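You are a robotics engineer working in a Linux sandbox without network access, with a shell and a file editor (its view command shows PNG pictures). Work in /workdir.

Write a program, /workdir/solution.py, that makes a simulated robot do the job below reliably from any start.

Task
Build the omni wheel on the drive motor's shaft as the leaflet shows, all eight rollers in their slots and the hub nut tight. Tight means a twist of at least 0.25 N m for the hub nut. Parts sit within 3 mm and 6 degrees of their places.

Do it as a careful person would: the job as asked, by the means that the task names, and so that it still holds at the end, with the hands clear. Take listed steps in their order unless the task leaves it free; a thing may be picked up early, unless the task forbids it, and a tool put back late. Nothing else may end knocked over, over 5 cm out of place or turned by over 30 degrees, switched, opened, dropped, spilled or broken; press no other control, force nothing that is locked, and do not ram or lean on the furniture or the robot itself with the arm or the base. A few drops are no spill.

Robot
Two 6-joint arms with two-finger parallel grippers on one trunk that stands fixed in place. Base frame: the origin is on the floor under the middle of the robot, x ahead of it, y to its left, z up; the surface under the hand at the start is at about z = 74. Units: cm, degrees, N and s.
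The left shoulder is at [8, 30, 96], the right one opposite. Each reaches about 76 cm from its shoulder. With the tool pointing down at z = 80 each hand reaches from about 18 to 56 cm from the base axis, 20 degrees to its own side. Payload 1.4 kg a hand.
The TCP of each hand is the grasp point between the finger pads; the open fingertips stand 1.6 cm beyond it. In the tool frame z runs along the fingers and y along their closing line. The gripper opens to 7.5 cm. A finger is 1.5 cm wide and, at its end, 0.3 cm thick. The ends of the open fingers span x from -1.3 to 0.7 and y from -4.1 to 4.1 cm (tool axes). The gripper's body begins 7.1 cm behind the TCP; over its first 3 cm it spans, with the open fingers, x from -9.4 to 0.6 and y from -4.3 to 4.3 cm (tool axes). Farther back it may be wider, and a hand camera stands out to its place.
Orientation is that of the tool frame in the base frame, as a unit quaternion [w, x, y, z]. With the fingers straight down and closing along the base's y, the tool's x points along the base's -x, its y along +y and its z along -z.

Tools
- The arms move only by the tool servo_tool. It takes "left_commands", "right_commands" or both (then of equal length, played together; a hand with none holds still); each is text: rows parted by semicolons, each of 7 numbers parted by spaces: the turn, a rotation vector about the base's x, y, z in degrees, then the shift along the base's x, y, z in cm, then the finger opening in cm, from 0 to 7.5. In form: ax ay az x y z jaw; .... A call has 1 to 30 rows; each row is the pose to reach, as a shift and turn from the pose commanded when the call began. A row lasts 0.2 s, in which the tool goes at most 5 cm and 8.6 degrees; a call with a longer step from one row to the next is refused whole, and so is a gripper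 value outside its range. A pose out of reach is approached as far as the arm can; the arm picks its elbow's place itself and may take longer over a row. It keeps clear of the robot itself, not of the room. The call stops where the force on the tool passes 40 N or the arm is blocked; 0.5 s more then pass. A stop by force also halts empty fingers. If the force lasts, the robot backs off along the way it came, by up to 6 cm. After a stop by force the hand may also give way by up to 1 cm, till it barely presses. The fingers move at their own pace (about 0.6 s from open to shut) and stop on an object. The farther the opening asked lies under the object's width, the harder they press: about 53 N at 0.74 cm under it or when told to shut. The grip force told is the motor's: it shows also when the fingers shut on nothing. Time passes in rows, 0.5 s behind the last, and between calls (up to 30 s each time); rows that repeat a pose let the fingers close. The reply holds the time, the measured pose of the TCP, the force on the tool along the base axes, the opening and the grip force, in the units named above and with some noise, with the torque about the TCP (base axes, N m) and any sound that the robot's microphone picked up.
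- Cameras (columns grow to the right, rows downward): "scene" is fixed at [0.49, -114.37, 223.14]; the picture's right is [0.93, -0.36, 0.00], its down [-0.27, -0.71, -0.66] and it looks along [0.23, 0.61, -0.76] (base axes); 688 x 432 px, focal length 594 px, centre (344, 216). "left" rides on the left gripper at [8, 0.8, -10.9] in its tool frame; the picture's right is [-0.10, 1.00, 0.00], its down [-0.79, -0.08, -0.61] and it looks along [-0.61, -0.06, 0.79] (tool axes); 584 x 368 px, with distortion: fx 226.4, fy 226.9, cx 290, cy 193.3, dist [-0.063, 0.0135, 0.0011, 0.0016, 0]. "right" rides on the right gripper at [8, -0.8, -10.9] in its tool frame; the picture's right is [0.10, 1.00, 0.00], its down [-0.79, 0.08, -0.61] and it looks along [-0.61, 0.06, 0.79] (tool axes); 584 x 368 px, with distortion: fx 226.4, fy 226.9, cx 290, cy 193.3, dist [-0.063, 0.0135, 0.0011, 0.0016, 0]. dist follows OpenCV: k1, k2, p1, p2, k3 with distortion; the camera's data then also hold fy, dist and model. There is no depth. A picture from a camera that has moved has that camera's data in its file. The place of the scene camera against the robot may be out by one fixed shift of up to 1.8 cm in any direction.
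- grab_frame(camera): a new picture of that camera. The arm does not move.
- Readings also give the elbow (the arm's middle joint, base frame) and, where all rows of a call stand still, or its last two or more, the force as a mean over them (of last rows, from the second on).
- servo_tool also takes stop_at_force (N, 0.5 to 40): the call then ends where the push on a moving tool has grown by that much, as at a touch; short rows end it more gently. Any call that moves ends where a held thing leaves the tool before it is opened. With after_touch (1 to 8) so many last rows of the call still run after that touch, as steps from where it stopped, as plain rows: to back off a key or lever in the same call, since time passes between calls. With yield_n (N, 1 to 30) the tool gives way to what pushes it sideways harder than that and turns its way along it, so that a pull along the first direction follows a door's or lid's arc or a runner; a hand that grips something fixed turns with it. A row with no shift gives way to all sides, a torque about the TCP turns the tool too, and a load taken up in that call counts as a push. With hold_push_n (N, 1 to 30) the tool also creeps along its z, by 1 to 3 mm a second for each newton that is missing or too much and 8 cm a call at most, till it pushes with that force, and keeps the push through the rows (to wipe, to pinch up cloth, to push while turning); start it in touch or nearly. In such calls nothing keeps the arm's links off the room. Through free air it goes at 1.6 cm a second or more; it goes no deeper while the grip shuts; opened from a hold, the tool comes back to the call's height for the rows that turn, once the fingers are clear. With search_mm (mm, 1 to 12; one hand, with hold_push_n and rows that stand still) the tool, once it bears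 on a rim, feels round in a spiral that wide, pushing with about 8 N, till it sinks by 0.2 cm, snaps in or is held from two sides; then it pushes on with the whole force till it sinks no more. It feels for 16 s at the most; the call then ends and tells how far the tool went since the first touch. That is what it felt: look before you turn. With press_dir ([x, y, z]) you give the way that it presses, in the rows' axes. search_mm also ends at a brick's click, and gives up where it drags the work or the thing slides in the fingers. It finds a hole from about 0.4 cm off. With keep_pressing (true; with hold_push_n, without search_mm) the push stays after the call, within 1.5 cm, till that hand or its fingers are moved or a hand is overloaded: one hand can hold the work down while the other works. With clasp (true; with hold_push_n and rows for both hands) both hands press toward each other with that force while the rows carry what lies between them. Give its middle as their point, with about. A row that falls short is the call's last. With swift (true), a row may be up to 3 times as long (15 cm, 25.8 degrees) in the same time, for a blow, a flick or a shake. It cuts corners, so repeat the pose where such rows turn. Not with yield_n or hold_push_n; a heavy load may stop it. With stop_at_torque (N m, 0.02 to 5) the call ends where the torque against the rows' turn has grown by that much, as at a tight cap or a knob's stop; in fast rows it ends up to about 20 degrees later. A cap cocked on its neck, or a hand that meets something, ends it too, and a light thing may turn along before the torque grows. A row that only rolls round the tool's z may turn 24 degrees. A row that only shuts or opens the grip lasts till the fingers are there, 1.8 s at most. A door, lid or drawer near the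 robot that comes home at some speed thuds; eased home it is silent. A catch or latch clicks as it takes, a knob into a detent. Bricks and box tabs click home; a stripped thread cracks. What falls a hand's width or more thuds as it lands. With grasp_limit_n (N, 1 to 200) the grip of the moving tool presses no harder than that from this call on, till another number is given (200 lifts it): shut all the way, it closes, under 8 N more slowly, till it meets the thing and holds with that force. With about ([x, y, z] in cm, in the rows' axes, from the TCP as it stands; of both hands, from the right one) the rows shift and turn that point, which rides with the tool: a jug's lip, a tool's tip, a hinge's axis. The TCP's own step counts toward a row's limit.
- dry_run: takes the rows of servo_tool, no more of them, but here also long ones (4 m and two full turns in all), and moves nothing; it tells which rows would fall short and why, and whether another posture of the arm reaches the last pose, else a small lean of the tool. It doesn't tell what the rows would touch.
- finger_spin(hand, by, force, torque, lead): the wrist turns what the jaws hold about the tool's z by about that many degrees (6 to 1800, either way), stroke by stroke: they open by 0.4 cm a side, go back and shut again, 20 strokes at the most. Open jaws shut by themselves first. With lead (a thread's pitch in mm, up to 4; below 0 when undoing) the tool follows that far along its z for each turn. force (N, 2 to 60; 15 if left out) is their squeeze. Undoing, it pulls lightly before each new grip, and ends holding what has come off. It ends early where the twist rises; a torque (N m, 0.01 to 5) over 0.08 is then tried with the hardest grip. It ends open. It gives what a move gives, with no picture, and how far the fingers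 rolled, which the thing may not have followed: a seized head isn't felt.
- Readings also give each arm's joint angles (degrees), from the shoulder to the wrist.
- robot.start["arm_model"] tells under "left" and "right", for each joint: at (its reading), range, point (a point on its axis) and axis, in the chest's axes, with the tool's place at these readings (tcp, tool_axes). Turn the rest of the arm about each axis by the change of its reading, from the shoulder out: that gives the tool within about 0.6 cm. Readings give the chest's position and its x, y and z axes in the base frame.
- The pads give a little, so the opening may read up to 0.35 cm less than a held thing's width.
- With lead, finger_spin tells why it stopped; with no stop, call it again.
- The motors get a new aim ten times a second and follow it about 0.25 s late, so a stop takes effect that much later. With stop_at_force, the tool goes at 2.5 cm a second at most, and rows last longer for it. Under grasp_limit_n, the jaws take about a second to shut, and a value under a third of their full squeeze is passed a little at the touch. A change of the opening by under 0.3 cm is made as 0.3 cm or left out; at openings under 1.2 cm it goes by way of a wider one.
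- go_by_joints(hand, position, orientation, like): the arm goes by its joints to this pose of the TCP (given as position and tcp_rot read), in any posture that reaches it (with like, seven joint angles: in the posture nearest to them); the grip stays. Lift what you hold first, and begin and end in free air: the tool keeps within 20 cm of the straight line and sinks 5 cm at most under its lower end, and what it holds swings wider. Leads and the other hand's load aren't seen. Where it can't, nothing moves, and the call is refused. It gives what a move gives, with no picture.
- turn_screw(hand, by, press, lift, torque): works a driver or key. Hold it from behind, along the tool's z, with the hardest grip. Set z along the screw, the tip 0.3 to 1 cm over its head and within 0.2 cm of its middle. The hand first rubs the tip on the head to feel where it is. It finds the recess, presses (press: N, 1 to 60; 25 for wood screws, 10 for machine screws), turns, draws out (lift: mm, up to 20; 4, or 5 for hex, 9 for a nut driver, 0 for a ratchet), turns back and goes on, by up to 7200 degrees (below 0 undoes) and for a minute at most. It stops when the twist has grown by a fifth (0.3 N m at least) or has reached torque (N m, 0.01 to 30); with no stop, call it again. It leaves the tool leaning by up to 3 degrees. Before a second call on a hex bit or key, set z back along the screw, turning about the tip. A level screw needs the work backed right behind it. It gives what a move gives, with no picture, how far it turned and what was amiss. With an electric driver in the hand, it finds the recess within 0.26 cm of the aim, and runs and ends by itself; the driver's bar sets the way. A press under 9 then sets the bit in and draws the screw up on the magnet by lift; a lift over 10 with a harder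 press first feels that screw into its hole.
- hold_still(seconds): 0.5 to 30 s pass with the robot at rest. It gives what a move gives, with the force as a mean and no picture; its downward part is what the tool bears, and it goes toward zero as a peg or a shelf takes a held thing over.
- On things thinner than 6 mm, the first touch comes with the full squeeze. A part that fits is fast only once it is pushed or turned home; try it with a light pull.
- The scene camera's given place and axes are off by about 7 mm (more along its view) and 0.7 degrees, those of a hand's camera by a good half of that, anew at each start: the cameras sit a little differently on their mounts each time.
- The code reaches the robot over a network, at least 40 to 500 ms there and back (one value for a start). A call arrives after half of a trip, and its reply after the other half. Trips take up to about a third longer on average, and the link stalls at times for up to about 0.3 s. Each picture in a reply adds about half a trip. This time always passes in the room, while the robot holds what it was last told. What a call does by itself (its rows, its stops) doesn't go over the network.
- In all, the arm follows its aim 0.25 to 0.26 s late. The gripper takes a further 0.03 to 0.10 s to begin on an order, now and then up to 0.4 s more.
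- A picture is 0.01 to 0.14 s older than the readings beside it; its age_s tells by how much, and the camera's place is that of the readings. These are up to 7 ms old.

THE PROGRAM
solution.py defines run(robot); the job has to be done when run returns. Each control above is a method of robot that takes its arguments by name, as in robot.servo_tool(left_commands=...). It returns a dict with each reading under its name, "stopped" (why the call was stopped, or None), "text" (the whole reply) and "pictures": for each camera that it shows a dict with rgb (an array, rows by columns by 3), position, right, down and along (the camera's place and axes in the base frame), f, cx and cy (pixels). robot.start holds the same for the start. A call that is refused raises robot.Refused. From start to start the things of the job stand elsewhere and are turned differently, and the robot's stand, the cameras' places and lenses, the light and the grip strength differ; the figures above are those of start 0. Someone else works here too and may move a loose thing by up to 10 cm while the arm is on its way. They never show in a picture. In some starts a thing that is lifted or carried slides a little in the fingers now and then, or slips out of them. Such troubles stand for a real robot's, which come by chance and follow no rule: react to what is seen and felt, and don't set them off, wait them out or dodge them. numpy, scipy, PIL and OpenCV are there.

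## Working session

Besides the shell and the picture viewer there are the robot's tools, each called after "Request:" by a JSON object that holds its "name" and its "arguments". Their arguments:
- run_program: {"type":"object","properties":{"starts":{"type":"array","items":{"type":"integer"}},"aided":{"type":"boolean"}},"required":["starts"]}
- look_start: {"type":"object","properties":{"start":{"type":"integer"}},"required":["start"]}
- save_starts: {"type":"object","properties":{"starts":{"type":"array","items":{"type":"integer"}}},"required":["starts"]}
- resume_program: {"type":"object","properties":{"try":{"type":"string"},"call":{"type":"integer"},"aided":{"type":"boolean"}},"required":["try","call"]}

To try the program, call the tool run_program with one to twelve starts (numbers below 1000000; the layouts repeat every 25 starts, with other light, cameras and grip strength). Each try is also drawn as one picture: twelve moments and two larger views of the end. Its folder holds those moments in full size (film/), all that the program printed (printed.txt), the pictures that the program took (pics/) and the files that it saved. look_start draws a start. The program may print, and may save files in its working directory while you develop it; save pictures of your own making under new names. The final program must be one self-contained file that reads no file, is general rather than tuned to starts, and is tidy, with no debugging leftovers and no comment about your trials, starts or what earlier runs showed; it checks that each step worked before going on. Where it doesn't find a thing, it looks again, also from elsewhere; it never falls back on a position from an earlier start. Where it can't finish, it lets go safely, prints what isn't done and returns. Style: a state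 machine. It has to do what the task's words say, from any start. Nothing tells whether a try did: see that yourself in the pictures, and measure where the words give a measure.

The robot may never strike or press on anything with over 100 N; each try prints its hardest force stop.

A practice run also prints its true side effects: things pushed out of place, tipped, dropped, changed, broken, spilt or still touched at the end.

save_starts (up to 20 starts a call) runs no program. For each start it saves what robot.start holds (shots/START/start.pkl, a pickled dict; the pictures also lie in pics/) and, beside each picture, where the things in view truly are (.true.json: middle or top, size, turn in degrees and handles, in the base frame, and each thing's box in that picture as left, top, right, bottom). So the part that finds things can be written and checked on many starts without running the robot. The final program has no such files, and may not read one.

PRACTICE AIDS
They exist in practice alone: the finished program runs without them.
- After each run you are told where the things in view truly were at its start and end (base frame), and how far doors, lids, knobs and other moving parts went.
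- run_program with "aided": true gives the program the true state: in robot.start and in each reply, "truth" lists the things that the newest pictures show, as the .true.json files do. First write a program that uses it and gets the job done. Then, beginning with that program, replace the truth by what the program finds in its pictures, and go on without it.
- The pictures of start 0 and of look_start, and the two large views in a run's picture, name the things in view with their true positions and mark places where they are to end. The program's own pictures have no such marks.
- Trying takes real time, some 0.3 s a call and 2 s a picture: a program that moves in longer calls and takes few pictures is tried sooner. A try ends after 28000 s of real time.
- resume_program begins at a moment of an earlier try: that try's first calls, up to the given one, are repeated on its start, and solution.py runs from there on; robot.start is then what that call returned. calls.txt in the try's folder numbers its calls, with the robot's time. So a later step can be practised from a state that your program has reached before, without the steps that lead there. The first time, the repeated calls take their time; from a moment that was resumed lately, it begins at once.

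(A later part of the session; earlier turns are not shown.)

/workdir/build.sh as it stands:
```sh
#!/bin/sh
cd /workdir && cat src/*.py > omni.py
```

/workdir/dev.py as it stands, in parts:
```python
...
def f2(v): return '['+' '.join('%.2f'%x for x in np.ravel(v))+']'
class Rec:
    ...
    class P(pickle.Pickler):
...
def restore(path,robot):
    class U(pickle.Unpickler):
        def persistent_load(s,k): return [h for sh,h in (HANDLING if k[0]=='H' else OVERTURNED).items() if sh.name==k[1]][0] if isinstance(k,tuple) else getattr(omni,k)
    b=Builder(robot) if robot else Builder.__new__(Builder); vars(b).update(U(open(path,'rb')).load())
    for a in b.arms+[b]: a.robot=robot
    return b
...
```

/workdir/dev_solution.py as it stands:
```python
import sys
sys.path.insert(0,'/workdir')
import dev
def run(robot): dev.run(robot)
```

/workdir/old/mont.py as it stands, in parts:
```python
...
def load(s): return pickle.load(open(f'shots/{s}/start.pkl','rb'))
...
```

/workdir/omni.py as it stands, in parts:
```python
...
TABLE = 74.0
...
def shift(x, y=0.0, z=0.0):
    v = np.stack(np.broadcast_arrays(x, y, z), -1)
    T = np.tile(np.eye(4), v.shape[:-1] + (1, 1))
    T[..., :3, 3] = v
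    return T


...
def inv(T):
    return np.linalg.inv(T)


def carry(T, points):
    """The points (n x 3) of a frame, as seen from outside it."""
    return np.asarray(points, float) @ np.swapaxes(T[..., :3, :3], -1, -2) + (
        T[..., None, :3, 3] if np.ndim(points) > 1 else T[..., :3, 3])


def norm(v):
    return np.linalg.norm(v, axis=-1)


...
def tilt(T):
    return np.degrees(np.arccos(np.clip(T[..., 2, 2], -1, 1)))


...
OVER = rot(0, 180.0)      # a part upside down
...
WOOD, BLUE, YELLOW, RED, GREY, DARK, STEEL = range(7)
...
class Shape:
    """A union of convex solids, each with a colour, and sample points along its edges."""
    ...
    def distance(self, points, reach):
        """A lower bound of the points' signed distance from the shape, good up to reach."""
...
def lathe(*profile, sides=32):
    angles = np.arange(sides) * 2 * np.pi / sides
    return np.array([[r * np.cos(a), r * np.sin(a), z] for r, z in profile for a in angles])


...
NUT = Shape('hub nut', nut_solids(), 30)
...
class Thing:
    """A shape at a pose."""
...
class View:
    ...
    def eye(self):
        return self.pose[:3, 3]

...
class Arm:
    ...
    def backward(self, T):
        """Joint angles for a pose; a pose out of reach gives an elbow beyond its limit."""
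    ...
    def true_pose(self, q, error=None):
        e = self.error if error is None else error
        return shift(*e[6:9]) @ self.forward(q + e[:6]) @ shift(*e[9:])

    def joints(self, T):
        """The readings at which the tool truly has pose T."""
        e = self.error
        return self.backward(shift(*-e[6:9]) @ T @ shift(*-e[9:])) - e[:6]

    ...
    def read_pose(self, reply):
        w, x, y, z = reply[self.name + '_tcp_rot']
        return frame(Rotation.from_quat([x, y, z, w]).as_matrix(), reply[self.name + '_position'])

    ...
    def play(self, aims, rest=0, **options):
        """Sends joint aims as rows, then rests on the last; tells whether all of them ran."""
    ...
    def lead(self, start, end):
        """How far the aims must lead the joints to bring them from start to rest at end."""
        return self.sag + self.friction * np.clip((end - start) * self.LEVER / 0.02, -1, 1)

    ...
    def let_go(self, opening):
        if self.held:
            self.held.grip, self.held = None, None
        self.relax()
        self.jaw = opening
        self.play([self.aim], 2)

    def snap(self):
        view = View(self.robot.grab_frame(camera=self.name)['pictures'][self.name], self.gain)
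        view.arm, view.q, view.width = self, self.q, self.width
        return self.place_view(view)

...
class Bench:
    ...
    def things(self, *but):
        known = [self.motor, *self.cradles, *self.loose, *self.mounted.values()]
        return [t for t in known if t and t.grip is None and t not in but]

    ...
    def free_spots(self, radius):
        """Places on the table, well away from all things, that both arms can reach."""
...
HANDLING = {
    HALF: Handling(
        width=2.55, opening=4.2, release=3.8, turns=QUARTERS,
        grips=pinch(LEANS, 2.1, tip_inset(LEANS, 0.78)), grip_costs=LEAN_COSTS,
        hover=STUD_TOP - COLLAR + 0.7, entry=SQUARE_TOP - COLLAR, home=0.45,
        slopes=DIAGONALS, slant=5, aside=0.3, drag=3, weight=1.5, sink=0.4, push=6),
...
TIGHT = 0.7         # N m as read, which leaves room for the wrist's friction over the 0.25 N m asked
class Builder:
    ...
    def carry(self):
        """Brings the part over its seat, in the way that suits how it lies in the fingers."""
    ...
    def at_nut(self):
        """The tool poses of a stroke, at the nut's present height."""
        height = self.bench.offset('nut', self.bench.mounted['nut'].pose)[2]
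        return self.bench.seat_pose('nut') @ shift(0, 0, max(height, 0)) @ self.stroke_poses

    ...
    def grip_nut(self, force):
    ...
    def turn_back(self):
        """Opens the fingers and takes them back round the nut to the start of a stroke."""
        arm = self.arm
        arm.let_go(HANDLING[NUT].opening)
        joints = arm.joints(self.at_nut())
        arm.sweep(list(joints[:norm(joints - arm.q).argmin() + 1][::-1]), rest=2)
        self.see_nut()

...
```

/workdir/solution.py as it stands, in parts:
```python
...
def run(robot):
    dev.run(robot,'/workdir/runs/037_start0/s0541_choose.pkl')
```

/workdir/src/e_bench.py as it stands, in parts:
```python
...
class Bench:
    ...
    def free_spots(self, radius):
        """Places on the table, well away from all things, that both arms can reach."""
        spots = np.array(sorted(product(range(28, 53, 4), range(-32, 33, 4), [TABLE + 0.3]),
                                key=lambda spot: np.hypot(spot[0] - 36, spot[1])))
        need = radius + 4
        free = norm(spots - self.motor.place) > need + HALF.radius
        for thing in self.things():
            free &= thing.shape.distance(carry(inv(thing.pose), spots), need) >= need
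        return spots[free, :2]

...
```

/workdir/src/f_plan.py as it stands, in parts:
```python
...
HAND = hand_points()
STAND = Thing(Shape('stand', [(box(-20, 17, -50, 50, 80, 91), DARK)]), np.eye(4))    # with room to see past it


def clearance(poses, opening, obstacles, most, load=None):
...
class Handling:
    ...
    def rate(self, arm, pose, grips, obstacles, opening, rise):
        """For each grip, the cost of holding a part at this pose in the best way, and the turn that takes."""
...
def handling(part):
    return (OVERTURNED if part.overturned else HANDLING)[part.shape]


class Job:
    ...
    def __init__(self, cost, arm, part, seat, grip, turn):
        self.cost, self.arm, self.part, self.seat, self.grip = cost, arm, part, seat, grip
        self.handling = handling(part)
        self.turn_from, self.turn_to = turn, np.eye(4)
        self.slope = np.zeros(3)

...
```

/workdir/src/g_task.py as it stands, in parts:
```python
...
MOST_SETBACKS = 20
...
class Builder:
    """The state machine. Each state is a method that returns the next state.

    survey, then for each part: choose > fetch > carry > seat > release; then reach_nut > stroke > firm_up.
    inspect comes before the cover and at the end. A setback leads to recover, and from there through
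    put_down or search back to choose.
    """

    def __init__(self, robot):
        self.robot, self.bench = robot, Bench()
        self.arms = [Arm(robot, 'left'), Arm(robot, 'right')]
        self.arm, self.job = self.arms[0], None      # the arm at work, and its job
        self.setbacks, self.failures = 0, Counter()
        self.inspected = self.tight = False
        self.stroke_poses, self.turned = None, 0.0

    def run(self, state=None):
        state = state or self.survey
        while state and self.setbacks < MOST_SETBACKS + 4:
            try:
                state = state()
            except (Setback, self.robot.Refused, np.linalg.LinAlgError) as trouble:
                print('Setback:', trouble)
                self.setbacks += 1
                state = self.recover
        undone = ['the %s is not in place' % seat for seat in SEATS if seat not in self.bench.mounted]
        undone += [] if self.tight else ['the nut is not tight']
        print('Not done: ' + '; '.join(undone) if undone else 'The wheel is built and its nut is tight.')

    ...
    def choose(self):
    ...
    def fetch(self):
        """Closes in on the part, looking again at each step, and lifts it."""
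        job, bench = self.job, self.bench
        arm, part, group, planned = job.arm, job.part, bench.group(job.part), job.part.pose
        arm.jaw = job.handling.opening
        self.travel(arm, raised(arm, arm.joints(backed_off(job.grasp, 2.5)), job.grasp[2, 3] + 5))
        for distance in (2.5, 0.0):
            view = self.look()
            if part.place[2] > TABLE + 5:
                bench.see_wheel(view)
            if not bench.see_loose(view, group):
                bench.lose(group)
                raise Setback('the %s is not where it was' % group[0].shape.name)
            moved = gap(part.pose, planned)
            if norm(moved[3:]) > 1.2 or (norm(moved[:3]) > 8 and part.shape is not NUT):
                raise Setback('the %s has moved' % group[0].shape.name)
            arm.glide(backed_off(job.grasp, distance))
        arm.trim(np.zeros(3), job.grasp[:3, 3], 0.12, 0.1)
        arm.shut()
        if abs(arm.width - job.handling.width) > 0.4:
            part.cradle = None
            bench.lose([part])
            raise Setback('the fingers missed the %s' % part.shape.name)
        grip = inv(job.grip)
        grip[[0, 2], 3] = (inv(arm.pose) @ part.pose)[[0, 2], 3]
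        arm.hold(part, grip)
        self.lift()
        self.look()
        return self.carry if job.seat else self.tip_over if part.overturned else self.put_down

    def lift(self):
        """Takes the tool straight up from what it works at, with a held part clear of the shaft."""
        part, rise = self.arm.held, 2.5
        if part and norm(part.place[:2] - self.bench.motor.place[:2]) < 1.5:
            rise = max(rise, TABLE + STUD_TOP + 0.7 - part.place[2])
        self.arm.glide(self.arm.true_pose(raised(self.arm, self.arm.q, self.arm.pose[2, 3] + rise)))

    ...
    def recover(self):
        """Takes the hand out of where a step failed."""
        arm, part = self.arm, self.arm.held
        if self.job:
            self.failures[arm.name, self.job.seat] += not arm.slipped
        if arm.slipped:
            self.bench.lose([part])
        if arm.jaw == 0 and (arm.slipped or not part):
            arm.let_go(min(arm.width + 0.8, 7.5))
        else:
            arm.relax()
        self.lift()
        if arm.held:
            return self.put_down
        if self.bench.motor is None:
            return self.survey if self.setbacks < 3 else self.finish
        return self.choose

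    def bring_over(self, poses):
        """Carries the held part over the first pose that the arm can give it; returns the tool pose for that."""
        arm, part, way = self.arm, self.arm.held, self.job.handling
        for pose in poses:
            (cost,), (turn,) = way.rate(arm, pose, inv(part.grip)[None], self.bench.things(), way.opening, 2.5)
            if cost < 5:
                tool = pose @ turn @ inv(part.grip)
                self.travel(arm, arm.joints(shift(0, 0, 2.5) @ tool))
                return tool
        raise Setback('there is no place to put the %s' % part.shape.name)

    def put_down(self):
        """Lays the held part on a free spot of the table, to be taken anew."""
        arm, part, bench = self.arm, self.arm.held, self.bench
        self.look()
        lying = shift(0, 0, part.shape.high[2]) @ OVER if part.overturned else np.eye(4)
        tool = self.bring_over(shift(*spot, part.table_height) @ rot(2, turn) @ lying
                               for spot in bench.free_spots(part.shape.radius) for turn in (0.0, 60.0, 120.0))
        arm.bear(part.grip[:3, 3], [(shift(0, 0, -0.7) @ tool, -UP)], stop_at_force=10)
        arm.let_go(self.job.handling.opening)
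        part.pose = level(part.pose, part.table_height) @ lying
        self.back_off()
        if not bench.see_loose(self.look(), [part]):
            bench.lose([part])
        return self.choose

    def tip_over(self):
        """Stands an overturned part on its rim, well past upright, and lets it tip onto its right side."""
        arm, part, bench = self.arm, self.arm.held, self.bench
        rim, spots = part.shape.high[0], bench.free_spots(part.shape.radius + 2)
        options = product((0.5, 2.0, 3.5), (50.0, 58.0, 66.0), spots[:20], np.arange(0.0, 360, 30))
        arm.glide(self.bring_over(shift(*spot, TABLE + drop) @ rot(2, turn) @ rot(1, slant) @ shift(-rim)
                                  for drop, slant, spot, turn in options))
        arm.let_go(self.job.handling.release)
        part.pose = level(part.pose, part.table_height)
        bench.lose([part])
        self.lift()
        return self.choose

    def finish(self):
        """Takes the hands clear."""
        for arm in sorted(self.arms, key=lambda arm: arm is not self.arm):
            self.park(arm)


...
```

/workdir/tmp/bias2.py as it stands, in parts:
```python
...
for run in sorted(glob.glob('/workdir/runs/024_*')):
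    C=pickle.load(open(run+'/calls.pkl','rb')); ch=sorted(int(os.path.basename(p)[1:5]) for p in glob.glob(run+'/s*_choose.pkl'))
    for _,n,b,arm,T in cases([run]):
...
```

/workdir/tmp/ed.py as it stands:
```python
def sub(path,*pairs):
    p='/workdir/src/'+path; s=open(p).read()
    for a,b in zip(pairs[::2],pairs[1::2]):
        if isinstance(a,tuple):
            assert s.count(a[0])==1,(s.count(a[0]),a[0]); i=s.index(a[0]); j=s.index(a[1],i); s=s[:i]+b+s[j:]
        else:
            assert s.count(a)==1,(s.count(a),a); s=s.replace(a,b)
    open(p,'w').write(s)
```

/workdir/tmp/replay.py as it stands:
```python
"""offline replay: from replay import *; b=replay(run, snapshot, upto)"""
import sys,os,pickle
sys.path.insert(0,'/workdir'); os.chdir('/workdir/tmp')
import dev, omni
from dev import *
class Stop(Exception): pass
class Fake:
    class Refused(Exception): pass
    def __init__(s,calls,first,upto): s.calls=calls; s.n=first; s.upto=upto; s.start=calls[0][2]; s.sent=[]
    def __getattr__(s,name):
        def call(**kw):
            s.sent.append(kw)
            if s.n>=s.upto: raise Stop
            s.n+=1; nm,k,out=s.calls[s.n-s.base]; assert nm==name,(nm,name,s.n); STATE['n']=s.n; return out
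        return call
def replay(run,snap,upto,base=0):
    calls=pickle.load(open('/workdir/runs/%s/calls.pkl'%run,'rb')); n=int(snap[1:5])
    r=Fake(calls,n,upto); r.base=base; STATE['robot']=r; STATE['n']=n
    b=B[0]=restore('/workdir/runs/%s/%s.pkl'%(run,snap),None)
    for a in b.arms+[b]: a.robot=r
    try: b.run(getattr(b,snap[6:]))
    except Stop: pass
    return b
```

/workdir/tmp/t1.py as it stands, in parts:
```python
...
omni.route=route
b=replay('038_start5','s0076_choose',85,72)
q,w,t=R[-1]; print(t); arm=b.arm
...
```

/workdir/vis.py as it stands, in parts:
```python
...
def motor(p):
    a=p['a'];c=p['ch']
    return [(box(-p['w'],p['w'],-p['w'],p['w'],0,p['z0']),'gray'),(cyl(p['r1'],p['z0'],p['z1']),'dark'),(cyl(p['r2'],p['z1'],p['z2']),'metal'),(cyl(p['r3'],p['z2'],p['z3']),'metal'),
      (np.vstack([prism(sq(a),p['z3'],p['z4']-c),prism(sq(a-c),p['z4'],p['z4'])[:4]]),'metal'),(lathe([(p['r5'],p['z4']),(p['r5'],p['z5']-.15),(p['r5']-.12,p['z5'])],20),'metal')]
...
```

Request:
{"name": "resume_program", "arguments": {"try": "037_start0", "call": 541, "aided": true}}

```text
start 0: the program ran to its end; ended at 1189 s after 29 calls; force stops 0; side effects: ow nut is still touched; ow nut was dropped, not set down; ow upper was dropped, not set down; picture: runs/040_start0/film.png
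truly, at the start (base frame, cm): slotted wheel half middle [33.3, 2.2, 75.4], turned 32.0 degrees; wheel cover middle [40.1, -18.3, 74.9], turned 173.0 degrees; roller middle [53.7, 25.2, 76.1], turned -68.0 degrees; roller middle [58.0, 27.0, 76.1], turned -68.0 degrees; roller middle [62.2, 28.7, 76.1], turned -68.0 degrees; roller middle [66.5, 30.5, 76.1], turned -68.0 degrees; roller middle [41.7, -32.3, 76.1], turned -110.0 degrees; roller middle [46.0, -33.9, 76.1], turned -110.0 degrees; roller middle [50.4, -35.5, 76.1], turned -110.0 degrees; roller middle [54.7, -37.1, 76.1], turned -110.0 degrees; hub nut middle [56.4, -16.0, 74.9], turned 150.0 degrees; roller cradle middle [48.2, -34.8, 75.1], turned -110.0 degrees; roller cradle middle [60.1, 27.9, 75.1], turned -68.0 degrees
truly, at the end (base frame, cm): slotted wheel half middle [49.5, -5.0, 83.2], turned 0.0 degrees; wheel cover middle [49.5, -5.0, 83.9], turned -179.0 degrees; roller middle [53.9, -9.2, 82.6], turned -135.0 degrees; roller middle [45.3, -0.7, 82.6], turned 45.0 degrees; roller middle [49.5, 1.0, 82.6], turned 0.0 degrees; roller middle [53.7, -0.7, 82.6], turned -44.0 degrees; roller middle [55.5, -4.9, 82.6], turned -90.0 degrees; roller middle [49.6, -11.0, 82.6], turned -180.0 degrees; roller middle [45.4, -9.3, 82.6], turned 135.0 degrees; roller middle [43.5, -5.0, 82.6], turned -90.0 degrees; hub nut middle [29.0, 0.5, 91.2], turned -156.0 degrees; roller cradle middle [48.1, -34.7, 75.1], turned -110.0 degrees; roller cradle middle [59.5, 27.6, 75.1], turned -68.0 degrees
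@558 Setback: the right arm was stopped on its way
@561 Setback: there is no place to put the hub nut
@564 Setback: there is no place to put the hub nut
@567 Setback: there is no place to put the hub nut
@570 = self.bring_over(shift(*spot, part.table_height) @ rot(2, turn) @ lying
                           for spot in bench.free_spots(part.shape.radius) for turn in (0.0, 60.0, 120.0))
  File "/workdir/omni.py", line 1701, in bring_over
    raise Setback('there is no place to put the %s' % part.shape.name)
          ~~~~~~~^^^^^^^^^^^^^^^^^^^^^^^^^^^^^^^^^^^^^^^^^^^^^^^^^^^^^
  File "/workdir/dev.py", line 106, in si
    if SEEN[-4:]==[a]*4 and 'slipped' not in a[0]: raise RuntimeError('repeats')
                                                   ^^^^^^^^^^^^^^^^^^^^^^^^^^^^^
RuntimeError: repeats

half:0/0/0 roller:0/0/0 cover:0/0/0 nut:0/0/0 real 26 s
```

```bash
cd /workdir; grep -v "^   \(sweep\|relax\|trim\)" runs/040_start0/dev.txt | cut -c1-150 | head -70
```

```text
CHOOSE @541 t=0
SEARCH @541 t=0
   fit 543 hub nut q1.00 n37 e26 b-0.37 [7.43 -2.99 -69.05 0.30 -8.44 -23.09] x3
   fit 545 hub nut q1.00 n55 e38 b-0.40 [-0.18 -0.51 0.72 -0.27 -0.23 -0.10] 
   fit 545 hub nut q1.00 n56 e39 b-0.12 [0.28 1.17 0.25 0.05 -0.01 -0.13] x2
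   fit 545 hub nut q1.00 n48 e37 b0.35 [177.45 28.65 -7.18 0.28 0.01 1.87] x2
CHOOSE @545 t=1142
 job right hub nut [50.39 -22.52 75.58] -> None cost 0.5 lean 130 roll 0
FETCH @545 t=1142
   truth [51.1, -21.7, 74.9] yaw -65.0 tilt 180
   fit 547 hub nut q0.98 n52 e34 b0.59 [-0.28 -2.08 0.12 -0.23 -0.00 0.38] 
   glide 548 f[0.8, -0.3, 1.4] w6.37 tw-0.04
   truth [51.1, -21.7, 74.9] yaw -65.0 tilt 180
   fit 549 hub nut q0.93 n48 e20 b0.26 [0.81 -0.42 0.17 -0.15 0.03 0.10] 
   glide 550 f[-0.4, 0.0, 2.2] w6.37 tw0.01
   shut 553 f[-0.3, 0.8, 2.2] w4.55 tw-0.03
   glide 554 f[1.9, 0.2, -1.8] w4.55 tw-0.01
   truth [51.0, -21.5, 77.3] yaw -65.0 tilt 180
   fit 555 hub nut q0.87 n36 e24 b-0.09 [0.51 -1.99 -0.47 0.03 0.01 -0.02] 
TIP_OVER @555 t=1158
    !! stopped 558 stopped in row 10 (right hand): the arm was blocked (forearm on something outside); the commanded pose is now the measured one
** SETBACK 558 the right arm was stopped on its way
RECOVER @558 t=1172
   glide 560 f[1.4, -0.6, -0.7] w4.55 tw0.01
PUT_DOWN @560 t=1176
   truth [28.8, 0.3, 85.5] yaw -156.0 tilt 67
   fit 561 hub nut q0.75 n24 e16 b-0.49 [3.92 -0.01 0.58 -0.11 0.16 -0.07] 
** SETBACK 561 there is no place to put the hub nut
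RECOVER @561 t=1176
   glide 563 f[0.7, 0.0, -1.9] w4.55 tw0.00
PUT_DOWN @563 t=1180
   truth [28.8, 0.4, 87.3] yaw -156.0 tilt 67
   fit 564 hub nut q0.87 n33 e19 b0.03 [-2.36 -0.92 -0.12 0.04 -0.09 -0.04] 
** SETBACK 564 there is no place to put the hub nut
RECOVER @564 t=1180
   glide 566 f[0.3, -0.2, -1.4] w4.55 tw-0.02
PUT_DOWN @566 t=1184
   truth [28.9, 0.4, 89.3] yaw -156.0 tilt 67
   fit 567 hub nut q0.82 n23 e22 b-0.43 [2.83 1.81 0.18 -0.11 0.15 -0.04] 
** SETBACK 567 there is no place to put the hub nut
RECOVER @567 t=1184
   glide 569 f[-0.1, -0.2, -2.5] w4.55 tw0.03
PUT_DOWN @569 t=1188
   truth [29.0, 0.5, 91.2] yaw -156.0 tilt 67
   fit 570 hub nut q0.89 n33 e20 b0.10 [-2.81 -1.27 0.15 0.08 -0.15 0.03] 
** SETBACK 570 there is no place to put the hub nut
Traceback (most recent call last):
  File "/workdir/dev.py", line 115, in run
    else: b.run(getattr(b,base[6:-4]))
          ~~~~~^^^^^^^^^^^^^^^^^^^^^^^
  File "/workdir/omni.py", line 1298, in run
    state = state()
  File "/workdir/dev.py", line 33, in g
    r=f(self,*a,**k); after(self,r,*a,**k); return r
  File "/workdir/omni.py", line 1708, in put_down
    tool = self.bring_over(shift(*spot, part.table_height) @ rot(2, turn) @ lying
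  File "/workdir/omni.py", line 1701, in bring_over
    raise Setback('there is no place to put the %s' % part.shape.name)
          ~~~~~~~^^^^^^^^^^^^^^^^^^^^^^^^^^^^^^^^^^^^^^^^^^^^^^^^^^^^^
  File "/workdir/dev.py", line 106, in si
    if SEEN[-4:]==[a]*4 and 'slipped' not in a[0]: raise RuntimeError('repeats')
                                                   ^^^^^^^^^^^^^^^^^^^^^^^^^^^^^
RuntimeError: repeats

STATS half:0/0/0 roller:0/0/0 cover:0/0/0 nut:0/0/0
friction ['[0.49 1.73 0.81 0.87 0.75 0.68]', '[0.57 1.81 0.60 0.90 0.65 0.65]'] sag ['[-0.00 -0.36 -0.01 -0.27 -0.06 -0.06]', '[-0.07 -0.42 -0.63 0.62
```

View /workdir/runs/040_start0/film.png

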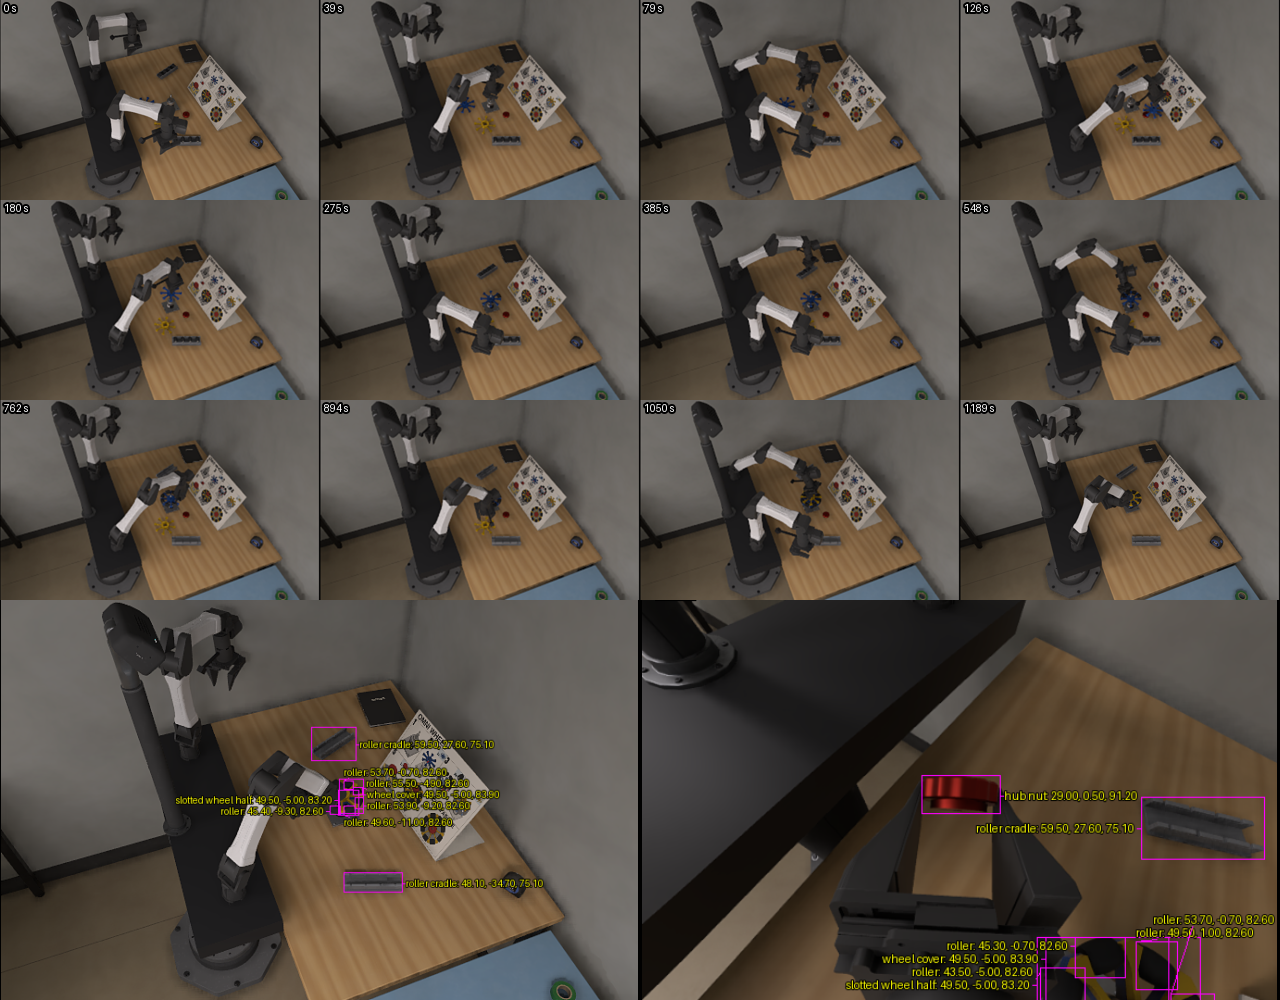

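```bash
cd /workdir; python3 - <<'E'
import pickle
c=pickle.load(open('runs/040_start0/calls.pkl','rb'))
print(c[558-541][2]['text'])
E
```

```text
time: 1172.2
left_position: [22.94, 47.47, 99.45]
left_tcp_rot: [0.018, -0.395, 0.918, 0.027]
left_wrist_force: [-0.4, -0.3, 0.1]
left_mean force: [0.45, 0.33, -0.16]
left_torque: [0.0, 0.03, 0.01]
left_width: 6.19
left_gripper_force: 0.1
left_joint angles: [-44.7, 0.5, 0.0, 100.3, 76.1, 92.1, 1.8]
left_elbow: [7.59, 31.61, 122.39]
right_position: [29.42, -0.59, 84.78]
right_tcp_rot: [-0.484, 0.449, 0.706, 0.256]
right_wrist_force: [-0.6, 0.2, 0.2]
right_mean force: [-6.18, -1.23, 6.16]
right_torque: [-0.01, 0.02, -0.03]
right_width: 4.55
right_gripper_force: 53.3
right_joint angles: [24.6, 45.1, 0.0, 111.1, 35.0, 24.1, 82.4]
right_elbow: [24.8, -21.4, 114.61]
right joints allow a turn about the tool's z of: [30.0, -210.0]
the right forearm leant on something, up to 48 N
chest position: [-0.02, -0.01, 96.0]
chest axes: [[1.0, 0.0, 0.0004], [0.0, 1.0, 0.0001], [-0.0004, -0.0001, 1.0]]
hardest press of base, trunk or arm so far: 48 N
stops so far: 1
stopped in row 10 (right hand): the arm was blocked (forearm on something outside); the commanded pose is now the measured one
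```

```bash
cd /workdir/tmp; cat > t2.py <<'E'
from replay import *
import glob
b=replay('040_start0','s0541_choose',558,541)
arm=b.arm
def links(arm,q):
    a=np.moveaxis(q,-1,0)
    E=shift(*arm.base) @ rot(2, a[0]) @ shift(2.0) @ rot(1, a[1]) @ shift(0, 0, arm.UPPER)
    W=E@rot(1, a[2] - arm.BEND) @ shift(0, 0, arm.FORE)
    F=W@rot(1, a[3] + arm.BEND)@ shift(0, 0, arm.WRIST)
    return E[...,:3,3],W[...,:3,3],F[...,:3,3]
def dist(b,p): return min(t.shape.distance(carry(inv(t.pose),[p]),30)[0] for t in b.bench.things())
calls=pickle.load(open('/workdir/runs/040_start0/calls.pkl','rb'))
q=arm.backward(arm.read_pose(calls[558-541][2]))+arm.error[:6]
E,W,F=[p+arm.error[6:9] for p in links(arm,q)]
print(f2(q),E,W,F,[dist(b,p) for p in (W+(E-W)*.5,W+(E-W)*.25,W,(W+F)/2,F)])
# lowest wrist in normal runs
for run in sorted(glob.glob('/workdir/runs/035_*')):
    C=pickle.load(open(run+'/calls.pkl','rb')); m=[]
    bb=restore(sorted(glob.glob(run+'/s*_choose.pkl'))[0],None); M=bb.bench.motor.place
    for c in C:
        if 'left_tcp_rot' in c[2]:
            for a in bb.arms:
                q=a.backward(a.read_pose(c[2])); E,W,F=[p+a.error[6:9] for p in links(a,q+a.error[:6])]
                d=lambda p:np.hypot(max(norm(p[:2]-M[:2])-7.3,0),max(p[2]-85,0))
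                m.append((d(W),d(F),W[2],F[2]))
    print(run[-10:],f2(np.min(m,0)))
E
python3 t2.py
```

```text
@558 Setback: the right arm was stopped on its way
[24.60 47.12 111.42 34.76 64.29 -77.50] [ 25.31 -21.23 115.48] [ 38.54 -15.17  94.87] [ 36.99 -15.88  87.67] [np.float64(21.165612713719273), np.float64(17.726875719943106), np.float64(10.64750492459544), np.float64(8.681228417340492), np.float64(8.780802406366682)]
35_start12 [17.13 12.03 98.41 92.24]
35_start14 [18.46 13.49 100.06 92.96]
35_start15 [18.30 11.95 98.63 91.99]
35_start19 [18.41 13.33 99.44 92.65]
35_start20 [16.25 10.77 98.46 91.94]
35_start21 [18.16 12.62 100.03 92.72]
35_start22 [16.10 10.77 98.60 92.32]
35_start24 [17.05 11.13 99.89 92.84]
```

```bash
cd /workdir/tmp; cat > e1.py <<'E'
from ed import sub
sub('f_plan.py',
"# with room to see past it\n", """# with room to see past it
BERTH = Shape('berth', [(lathe((12, 0), (12, 16)), DARK)])      # round the motor, for the wrist of a hand that lies low
""",
"        self.handling = handling(part)\n","        self.handling, self.overturned = handling(part), part.overturned\n")
sub('g_task.py',
"self.tip_over if part.overturned else","self.tip_over if job.overturned else",
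"@ OVER if part.overturned else np.eye(4)","@ OVER if self.job.overturned else np.eye(4)",
"""        for pose in poses:
            (cost,), (turn,) = way.rate(arm, pose, inv(part.grip)[None], self.bench.things(), way.opening, 2.5)
""","""        obstacles = self.bench.things() + [Thing(BERTH, self.bench.motor.pose)]
        for pose in poses:
            (cost,), (turn,) = way.rate(arm, pose, inv(part.grip)[None], obstacles, way.opening, 2.5)
""",
"""        options = product((0.5, 2.0, 3.5), (50.0, 58.0, 66.0), spots[:20], np.arange(0.0, 360, 30))
""","""        options = product((0.5, 2.0, 3.5), (50.0, 58.0, 66.0), spots[::2], np.arange(0.0, 360, 30))
""")
E
python3 e1.py; cd ..; ./build.sh; cd tmp; cat > t3.py <<'E'
from replay import *
import time
for run,snap,n,base in(('040_start0','s0541_choose',555,541),('039_start6','s0052_choose',75,52),('038_start5','s0076_choose',85,72)):
    R=[]
    _r=omni.route
    def route(arm,goal,obs):
        w=_r(arm,goal,obs); R.append(w); return w
    omni.route=route
    t=time.time(); b=replay(run,snap,n,base); omni.route=_r
    arm=b.arm; T=arm.true_pose(R[-1][-1]); P=T@arm.held.grip
    print(run,'%.1f s'%(time.time()-t),STATE['state'],f2(R[-1][-1]),f2(P[:3,3]),tilt(P),f2(T[:3,2]),f2(T[:3,0]),len(b.bench.free_spots(arm.held.shape.radius+2)))
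E
python3 t3.py
```

```text
040_start0 2.3 s tip_over [-0.05 39.08 137.12 1.44 67.67 -94.57] [32.00 -12.98 82.19] 66.00000000000004 [0.00 0.91 -0.41] [-0.01 0.41 0.91] 54
@75 Setback: there is no place to put the slotted half
039_start6 3.7 s recover [42.24 37.98 94.98 51.70 48.26 101.85] [25.36 4.65 82.41] 177.48881598186276 [-0.58 0.49 -0.65] [0.50 -0.42 -0.76] 3
038_start5 1.9 s tip_over [12.87 47.07 115.26 71.52 -57.74 8.94] [29.35 18.34 83.08] 65.99999999999999 [-0.22 -0.92 -0.32] [-0.43 -0.20 0.88] 15
```

```bash
cd /workdir/tmp; cat > e1.py <<'E'
from ed import sub
sub('e_bench.py',
'''"""Places on the table, well away from all things, that both arms can reach."""''','''"""Places on the table well away from all things, those that both arms reach best first."""''',
"range(-32, 33, 4)","range(-40, 41, 4)")
sub('g_task.py',"spots[::2]","spots[::1 + len(spots) // 30]")
E
python3 e1.py; cd ..; ./build.sh; cd tmp; python3 t3.py
```

```text
040_start0 1.6 s tip_over [-47.57 58.49 99.29 79.11 39.88 -24.67] [28.00 -36.98 82.19] 66.00000000000003 [0.00 0.91 -0.41] [-0.01 0.41 0.91] 69
039_start6 4.4 s tip_over [23.99 58.24 102.35 82.74 -51.78 -6.16] [29.76 -36.95 82.64] 58.00000000000001 [-0.24 -0.95 -0.22] [-0.39 -0.12 0.91] 4
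038_start5 1.9 s tip_over [4.83 43.65 119.72 60.96 -63.83 19.82] [29.35 14.34 83.08] 66.00000000000001 [-0.22 -0.92 -0.32] [-0.43 -0.20 0.88] 18
```

Request:
{"name": "resume_program", "arguments": {"try": "037_start0", "call": 541, "aided": true}}

```text
start 0: the program ran to its end; ended at 1624 s after 177 calls; force stops 0; side effects: ow nut was dropped, not set down; ow upper was dropped, not set down; picture: runs/041_start0/film.png
truly, at the start (base frame, cm): slotted wheel half middle [33.3, 2.2, 75.4], turned 32.0 degrees; wheel cover middle [40.1, -18.3, 74.9], turned 173.0 degrees; roller middle [53.7, 25.2, 76.1], turned -68.0 degrees; roller middle [58.0, 27.0, 76.1], turned -68.0 degrees; roller middle [62.2, 28.7, 76.1], turned -68.0 degrees; roller middle [66.5, 30.5, 76.1], turned -68.0 degrees; roller middle [41.7, -32.3, 76.1], turned -110.0 degrees; roller middle [46.0, -33.9, 76.1], turned -110.0 degrees; roller middle [50.4, -35.5, 76.1], turned -110.0 degrees; roller middle [54.7, -37.1, 76.1], turned -110.0 degrees; hub nut middle [56.4, -16.0, 74.9], turned 150.0 degrees; roller cradle middle [48.2, -34.8, 75.1], turned -110.0 degrees; roller cradle middle [60.1, 27.9, 75.1], turned -68.0 degrees
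truly, at the end (base frame, cm): slotted wheel half middle [49.5, -5.0, 83.2], turned 0.0 degrees; wheel cover middle [49.5, -5.0, 83.9], turned -180.0 degrees; roller middle [53.8, -9.2, 82.6], turned -135.0 degrees; roller middle [45.3, -0.7, 82.6], turned 45.0 degrees; roller middle [49.6, 1.0, 82.6], turned 0.0 degrees; roller middle [53.7, -0.7, 82.6], turned -45.0 degrees; roller middle [55.5, -4.9, 82.6], turned -90.0 degrees; roller middle [49.6, -11.0, 82.6], turned 180.0 degrees; roller middle [45.3, -9.3, 82.6], turned 135.0 degrees; roller middle [43.5, -5.0, 82.6], turned -90.0 degrees; hub nut middle [49.5, -5.0, 85.7], turned 79.0 degrees; roller cradle middle [48.1, -34.7, 75.1], turned -110.0 degrees
The wheel is built and its nut is tight.
half:0/0/0 roller:0/0/0 cover:0/0/0 nut:1/1/1 real 141 s
```

```bash
cd /workdir; grep -v "^   \(sweep\|relax\|trim\)" runs/041_start0/dev.txt | cut -c1-150 | head -60
```

```text
CHOOSE @541 t=0
SEARCH @541 t=0
   fit 543 hub nut q1.00 n38 e26 b-0.40 [7.38 -3.18 -70.36 0.29 -8.44 -23.06] x3
   fit 545 hub nut q1.00 n55 e36 b-0.41 [-0.11 -0.48 1.84 -0.29 -0.24 -0.11] 
   fit 545 hub nut q0.99 n56 e33 b-0.21 [-0.11 1.15 0.16 0.02 -0.01 -0.08] x2
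   fit 545 hub nut q0.99 n47 e36 b0.38 [-177.60 -28.19 7.21 0.30 0.00 1.84] x2
CHOOSE @545 t=1142
 job right hub nut [50.39 -22.53 75.57] -> None cost 0.5 lean 130 roll 0
FETCH @545 t=1142
   truth [51.1, -21.7, 74.9] yaw -65.0 tilt 180
   fit 547 hub nut q0.99 n52 e33 b0.53 [-0.38 -2.40 0.13 -0.23 -0.02 0.39] 
   glide 548 f[0.8, -0.2, 1.5] w6.37 tw-0.04
   truth [51.1, -21.7, 74.9] yaw -65.0 tilt 180
   fit 549 hub nut q0.94 n48 e25 b0.14 [0.57 -0.20 0.19 -0.21 -0.05 0.12] 
   glide 550 f[-1.1, -0.3, 3.1] w6.37 tw0.03
   shut 551 f[-0.5, 0.9, 2.0] w4.55 tw-0.01
   glide 552 f[1.5, 0.3, -2.4] w4.55 tw0.02
   truth [51.1, -21.5, 77.3] yaw -65.0 tilt 180
   fit 553 hub nut q0.84 n34 e18 b-0.19 [0.84 -2.64 -0.59 0.06 0.02 0.00] 
TIP_OVER @553 t=1155
   glide 556 f[-1.2, 1.8, 1.3] w4.55 tw0.07
   let_go 558 f[-0.2, -0.1, 0.3] w6.45 tw0.03
   glide 559 f[1.1, 0.5, -1.0] w6.45 tw-0.01
CHOOSE @559 t=1172
SEARCH @559 t=1172
   fit 561 hub nut q0.97 n36 e30 b0.26 [-0.36 0.21 -60.96 1.37 -2.26 0.01] x3
   fit 563 hub nut q0.95 n52 e39 b0.56 [0.04 -0.34 3.35 -0.65 0.11 0.30] 
   fit 563 hub nut q0.95 n54 e39 b0.15 [-1.51 0.91 0.17 -0.12 -0.01 0.31] x2
   fit 563 hub nut q0.91 n54 e24 b0.24 [148.58 100.33 1.70 -0.11 0.01 2.41] x2
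CHOOSE @563 t=1180
 job right hub nut [28.64 -39.25 74.62] -> nut cost 0.0 lean 15 roll 0
FETCH @563 t=1180
   truth [29.7, -38.5, 74.9] yaw 169.0 tilt 0
   fit 565 hub nut q0.99 n60 e43 b0.65 [1.33 -0.68 -0.00 0.16 0.09 -0.33] 
   glide 566 f[-0.9, 0.7, 1.5] w6.45 tw-0.03
   truth [29.7, -38.5, 74.9] yaw 169.0 tilt 0
   fit 567 hub nut q1.00 n56 e38 b0.57 [0.04 0.10 -0.08 -0.16 -0.14 0.18] 
   glide 568 f[-1.4, 1.4, 9.4] w6.42 tw-0.04
   shut 569 f[1.0, 0.0, 7.2] w4.58 tw0.01
   glide 570 f[-0.1, 0.8, -1.2] w4.58 tw0.00
   truth [29.6, -38.5, 77.6] yaw 170.0 tilt 0
   fit 571 hub nut q0.99 n37 e27 b0.20 [-0.74 0.44 0.03 -0.07 -0.13 0.21] 
CARRY @571 t=1195
   truth [48.6, -4.6, 90.2] yaw 106.0 tilt 1 off[-0.90 0.40 4.59]
   fit 573 hub nut q0.95 n34 e24 b0.05 [-0.39 0.15 0.29 -0.08 0.01 0.06] 
   fit 573 slotted half q0.83 n459 e235 b0.07 [0.63 0.87 -0.11 0.27 -0.13 -0.35] 
   => seen off[-0.90 0.44 4.50] rot[-1.37 -0.21 0.87] f[-2.4, -1.2, -1.7] w4.58 tw0.03
SEAT @573 t=1200
   glide 574 off[-0.25 -0.20 2.31] rot[6.39 -6.33 0.43] f[2.7, 1.2, -0.1] w4.58 tw0.00
   truth [49.5, -5.4, 87.8] yaw 106.0 tilt 10 off[0.00 -0.40 2.19]
   fit 575 hub nut q0.96 n37 e25 b0.09 [0.28 0.16 -1.42 -0.06 0.00 0.03] 
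   fit 575 slotted half q0.83 n490 e246 b0.18 [-0.20 -0.20 0.13 -0.26 0.07 0.25] 
   => seen off[-0.03 -0.29 2.09] rot[6.81 -6.06 -1.17] f[2.7, 1.2, -0.1] w4.58 tw0.00
   glide 576 off[-0.26 -0.08 2.39] rot[6.49 -6.65 0.24] f[3.0, 1.2, -0.9] w4.58 tw-0.03
   truth [49.4, -5.3, 88.0] yaw 107.0 tilt 10 off[-0.10 -0.30 2.39]
   fit 581 hub nut q0.89 n37 e24 b0.01 [-0.17 0.05 0.16 -0.02 -0.00 0.02] 
   fit 581 slotted half q0.84 n489 e259 b0.20 [0.25 -0.15 0.11 0.10 0.10 0.05] 
   => seen off[-0.14 -0.17 2.38] rot[6.21 -7.10 0.50] f[1.0, 1.4, -1.5] w4.58 tw0.03
   dip 582 off[-0.27 -0.32 1.66] rot[5.61 -6.41 0.40] f[-2.2, -0.9, 0.4] w4.58 tw-0.01
   bear 583 off[-0.19 -0.02 0.64] rot[2.91 -2.45 0.32] f[-2.2, -1.4, -0.2] w4.58 tw0.04
```

```bash
cd /workdir/tmp; cat > e1.py <<'E'
from ed import sub
sub('g_task.py',
"MOST_SETBACKS + 4:","MOST_SETBACKS + 6:",
"""        if arm.held:
            return self.put_down
""","""        if arm.held:
            return self.put_down if self.setbacks < MOST_SETBACKS + 3 else self.abandon
""",
'''    def finish(self):
''','''    def abandon(self):
        """Lowers a part for which there is no place till it touches, and lets it go."""
        arm = self.arm
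        arm.play([arm.joints(shift(0, 0, TABLE - arm.pose[2, 3]) @ arm.pose)], stop_at_force=10)
        arm.let_go(self.job.handling.release)
        self.lift()
        return self.finish

    def finish(self):
''',
("    inspect comes before the cover",'    """\n\n    def __init__(self, robot):\n        self.robot, self.bench'),
"""    inspect comes before the cover and at the end. A setback leads to recover, and from there through
    put_down or search back to choose. A part that has fallen upside down goes through fetch > tip_over.
""")
E
python3 e1.py; cd ..; ./build.sh; ls runs/041_start0/*firm*; tail -5 runs/041_start0/calls.txt; grep -n FIRM_UP -B12 -A22 runs/041_start0/dev.txt | cut -c1-140
```

```text
runs/041_start0/s0703_firm_up.pkl
714 1614.8 s servo_tool
715 1615.1 s grab_frame
716 1618.4 s servo_tool
717 1618.6 s grab_frame
718 1623.6 s servo_tool
219-   fit 697 slotted half q0.82 n426 e224 b0.12 [-0.03 0.03 -0.05 0.04 -0.00 -0.01] 
220-   fit 697 hub nut q0.93 n53 e26 b-0.09 [0.14 0.17 4.21 -0.01 0.00 0.01] 
221-STROKE @697 t=1582
222-   trim 697 f[-2.4, -1.2, 0.0] w6.42 tw-0.01
223-   shut 698 f[-3.7, -1.1, -0.8] w4.65 tw-0.03
224-    !! stopped 699 stopped in row 10 (right hand): the torque grew by the amount asked; the commanded pose is now the measured one
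225-   relax 700 f[-1.5, -0.8, -2.1] w4.63 tw-0.11
226-   let_go 701 f[-1.2, -0.5, -0.2] w6.42 tw-0.02
227-   sweep 702 f[-3.0, -1.2, -0.3] w6.42 tw-0.02
228-   truth [49.5, -5.0, 85.7] yaw 94.0 tilt 0 off[0.00 0.00 0.09]
229-   fit 703 slotted half q0.79 n419 e214 b0.12 [-0.01 0.06 0.05 -0.03 -0.01 -0.05] 
230-   fit 703 hub nut q0.88 n55 e25 b-0.11 [0.03 -0.23 3.99 0.02 -0.01 0.02] 
231:FIRM_UP @703 t=1596
232-   trim 703 f[-3.0, -1.2, -0.3] w6.42 tw-0.02
233-   shut 704 f[2.2, 1.0, 4.6] w4.60 tw0.06
234-   relax 711 f[0.2, 0.2, -2.7] w4.58 tw-0.13
235-   let_go 712 f[-1.9, -0.7, 0.3] w6.37 tw-0.01
236-   glide 713 f[-0.8, 0.7, -1.1] w6.37 tw-0.06
237-CHOOSE @713 t=1612
238-INSPECT @713 t=1612
239-   sweep 714 f[-3.1, -1.9, -0.5] w6.37 tw0.06
240-   truth [49.5, -5.0, 85.7] yaw 79.0 tilt 0 off[0.00 0.00 0.09]
241-   fit 715 slotted half q0.83 n446 e215 b0.09 [-0.23 0.36 -0.04 0.05 0.36 0.06] 
242-   fit 715 slotted half q0.72 n83 e24 b-0.18 [-0.25 0.41 -0.11 -0.07 -0.06 0.13] x2
243-   seated half True [-0.07 -0.06 0.13]
244-   fit 715 roller q0.95 n12 e6 b0.08 [0.21 0.00 0.33 -0.15 0.02 0.08] 
245-   seated roller 1 True [0.02 0.15 0.08]
246-   fit 715 roller q1.00 n7 e4 b-0.00 [0.21 0.21 -0.30 -0.02 -0.02 -0.02] 
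247-   seated roller 2 False [-0.00 0.02 -0.02]
248-   fit 715 roller q0.95 n20 e13 b-0.11 [1.51 -1.51 -0.79 -0.01 0.01 0.04] 
249-   seated roller 4 True [-0.00 -0.02 0.04]
250-   fit 715 roller q0.92 n28 e15 b-0.08 [2.42 0.01 -0.11 -0.01 0.00 0.06] 
251-   seated roller 5 True [-0.00 -0.01 0.06]
252-   fit 715 roller q0.80 n17 e10 b0.04 [-0.01 -0.01 0.44 -0.04 -0.05 -0.11] x2
253-   seated roller 6 True [0.01 -0.06 -0.11]
```

```bash
cd /workdir; cat > solution.py <<'E'
import sys
sys.path.insert(0,'/workdir')
import dev
from dev import *
def body(b):
    arm=b.arm
    def yaw():
        arm.snap(); T=STATE['truth']; T=T['things'] if isinstance(T,dict) else T
        return [t['yaw'] for t in T if t['name']=='hub nut']
    for rep in range(2):
        print('before',yaw())
        b.grip_nut(200); joints=arm.joints(b.at_nut()[:10]); s=''
        for goal in [q for a,c in zip(joints,joints[1:]) for q in ((a+c)/2,c)]:
            arm.play([goal+arm.lead(arm.q,goal)],2); s+=' %.2f%s'%(arm.twist,yaw())
            if arm.twist>TIGHT: break
        print(s)
        arm.let_go(HANDLING[NUT].opening); print('released',yaw()); b.robot.hold_still(seconds=20); print('later',yaw())
        b.turn_back()
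def run(robot):
    dev.run(robot,'/workdir/runs/041_start0/s0703_firm_up.pkl',body)
E
```

```text
(no output)
```

Request:
{"name": "resume_program", "arguments": {"try": "041_start0", "call": 703, "aided": true}}

```text
start 0: the program ran to its end; ended at 1676 s after 42 calls; force stops 0; side effects: ow nut was dropped, not set down; ow upper was dropped, not set down; picture: runs/042_start0/film.png
truly, at the start (base frame, cm): slotted wheel half middle [33.3, 2.2, 75.4], turned 32.0 degrees; wheel cover middle [40.1, -18.3, 74.9], turned 173.0 degrees; roller middle [53.7, 25.2, 76.1], turned -68.0 degrees; roller middle [58.0, 27.0, 76.1], turned -68.0 degrees; roller middle [62.2, 28.7, 76.1], turned -68.0 degrees; roller middle [66.5, 30.5, 76.1], turned -68.0 degrees; roller middle [41.7, -32.3, 76.1], turned -110.0 degrees; roller middle [46.0, -33.9, 76.1], turned -110.0 degrees; roller middle [50.4, -35.5, 76.1], turned -110.0 degrees; roller middle [54.7, -37.1, 76.1], turned -110.0 degrees; hub nut middle [56.4, -16.0, 74.9], turned 150.0 degrees; roller cradle middle [48.2, -34.8, 75.1], turned -110.0 degrees; roller cradle middle [60.1, 27.9, 75.1], turned -68.0 degrees
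truly, at the end (base frame, cm): slotted wheel half middle [49.5, -5.0, 83.2], turned 0.0 degrees; wheel cover middle [49.5, -5.0, 83.9], turned -180.0 degrees; roller middle [53.8, -9.2, 82.6], turned -135.0 degrees; roller middle [45.3, -0.7, 82.6], turned 45.0 degrees; roller middle [49.6, 1.0, 82.6], turned 0.0 degrees; roller middle [53.7, -0.7, 82.6], turned -45.0 degrees; roller middle [55.5, -4.9, 82.6], turned -90.0 degrees; roller middle [49.6, -11.0, 82.6], turned 180.0 degrees; roller middle [45.3, -9.3, 82.6], turned 135.0 degrees; roller middle [43.5, -5.0, 82.6], turned -90.0 degrees; hub nut middle [49.5, -5.0, 85.7], turned 80.0 degrees; wheel leaflet middle [78.8, -13.1, 87.3], turned -86.0 degrees; roller cradle middle [48.1, -34.7, 75.1], turned -110.0 degrees; roller cradle middle [59.5, 27.6, 75.1], turned -68.0 degrees
before [94.0]
 0.36[92.0] 0.50[89.0] 0.58[87.0] 0.65[84.0] 0.75[81.0]
released [81.0]
later [81.0]
before [81.0]
 0.25[81.0] 0.04[81.0] 0.38[81.0] 0.65[81.0] 0.84[80.0]
released [80.0]
later [80.0]
half:0/0/0 roller:0/0/0 cover:0/0/0 nut:0/0/0 real 30 s
```

```bash
cd /workdir; for f in runs/0{2,3,4}*/dev.txt; do if grep -q "left the tool" $f && ! grep -q "DROP" $f; then echo == $f; grep -B9 "left the tool" $f | grep -v "fit \|truth" | cut -c1-150; fi; done; grep -l "slipped" runs/*/printed.txt
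```

```text
== runs/032_start2/dev.txt
   bear 479 off[-0.23 -0.03 0.98] rot[-2.47 -1.50 -0.18] f[-2.2, 1.2, -1.8] w4.51 tw-0.02
   ENTER True
   bear 480 off[-0.25 -0.07 0.86] rot[-0.59 0.74 0.24] f[-2.5, 0.6, 3.4] w4.51 tw-0.05
   => seen off[-0.26 -0.04 0.89] rot[-0.25 0.13 1.00] f[-2.5, 0.6, 3.4] w4.51 tw-0.05
   PRESS True
RELEASE @481 t=1161
    !! stopped 482 stopped in row 1 (left hand): the held thing left the tool; the commanded pose is now the measured one
== runs/035_start20/dev.txt
   glide 332 f[-2.3, 1.7, 6.5] w6.47 tw-0.07
   trim 332 f[-2.3, 1.7, 6.5] w6.47 tw-0.07
   shut 333 f[-0.6, 0.6, 4.2] w4.58 tw0.00
   glide 334 f[0.6, 0.8, -1.6] w4.58 tw0.03
CARRY @335 t=622
    !! stopped 336 stopped in row 7 (right hand): the held thing left the tool; the commanded pose is now the measured one
== runs/038_start5/dev.txt
   glide 143 f[-0.9, 0.3, 3.0] w4.21 tw-0.01
   trim 143 f[-0.9, 0.3, 3.0] w4.21 tw-0.01
   shut 144 f[0.7, 0.5, 4.7] w2.53 tw-0.05
   glide 145 f[0.1, 0.8, -2.0] w2.53 tw-0.04
CARRY @146 t=329
    !! stopped 147 stopped in row 7 (left hand): the held thing left the tool; the commanded pose is now the measured one
runs/035_start20/printed.txt
runs/037_start0/printed.txt
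runs/037_start1/printed.txt
runs/037_start5/printed.txt
runs/037_start6/printed.txt
runs/038_start5/printed.txt
runs/040_start0/printed.txt
```

```bash
cd /workdir; cp dev_solution.py solution.py; mkdir -p old/src_043 && cp src/* old/src_043/
```

```text
(no output)
```

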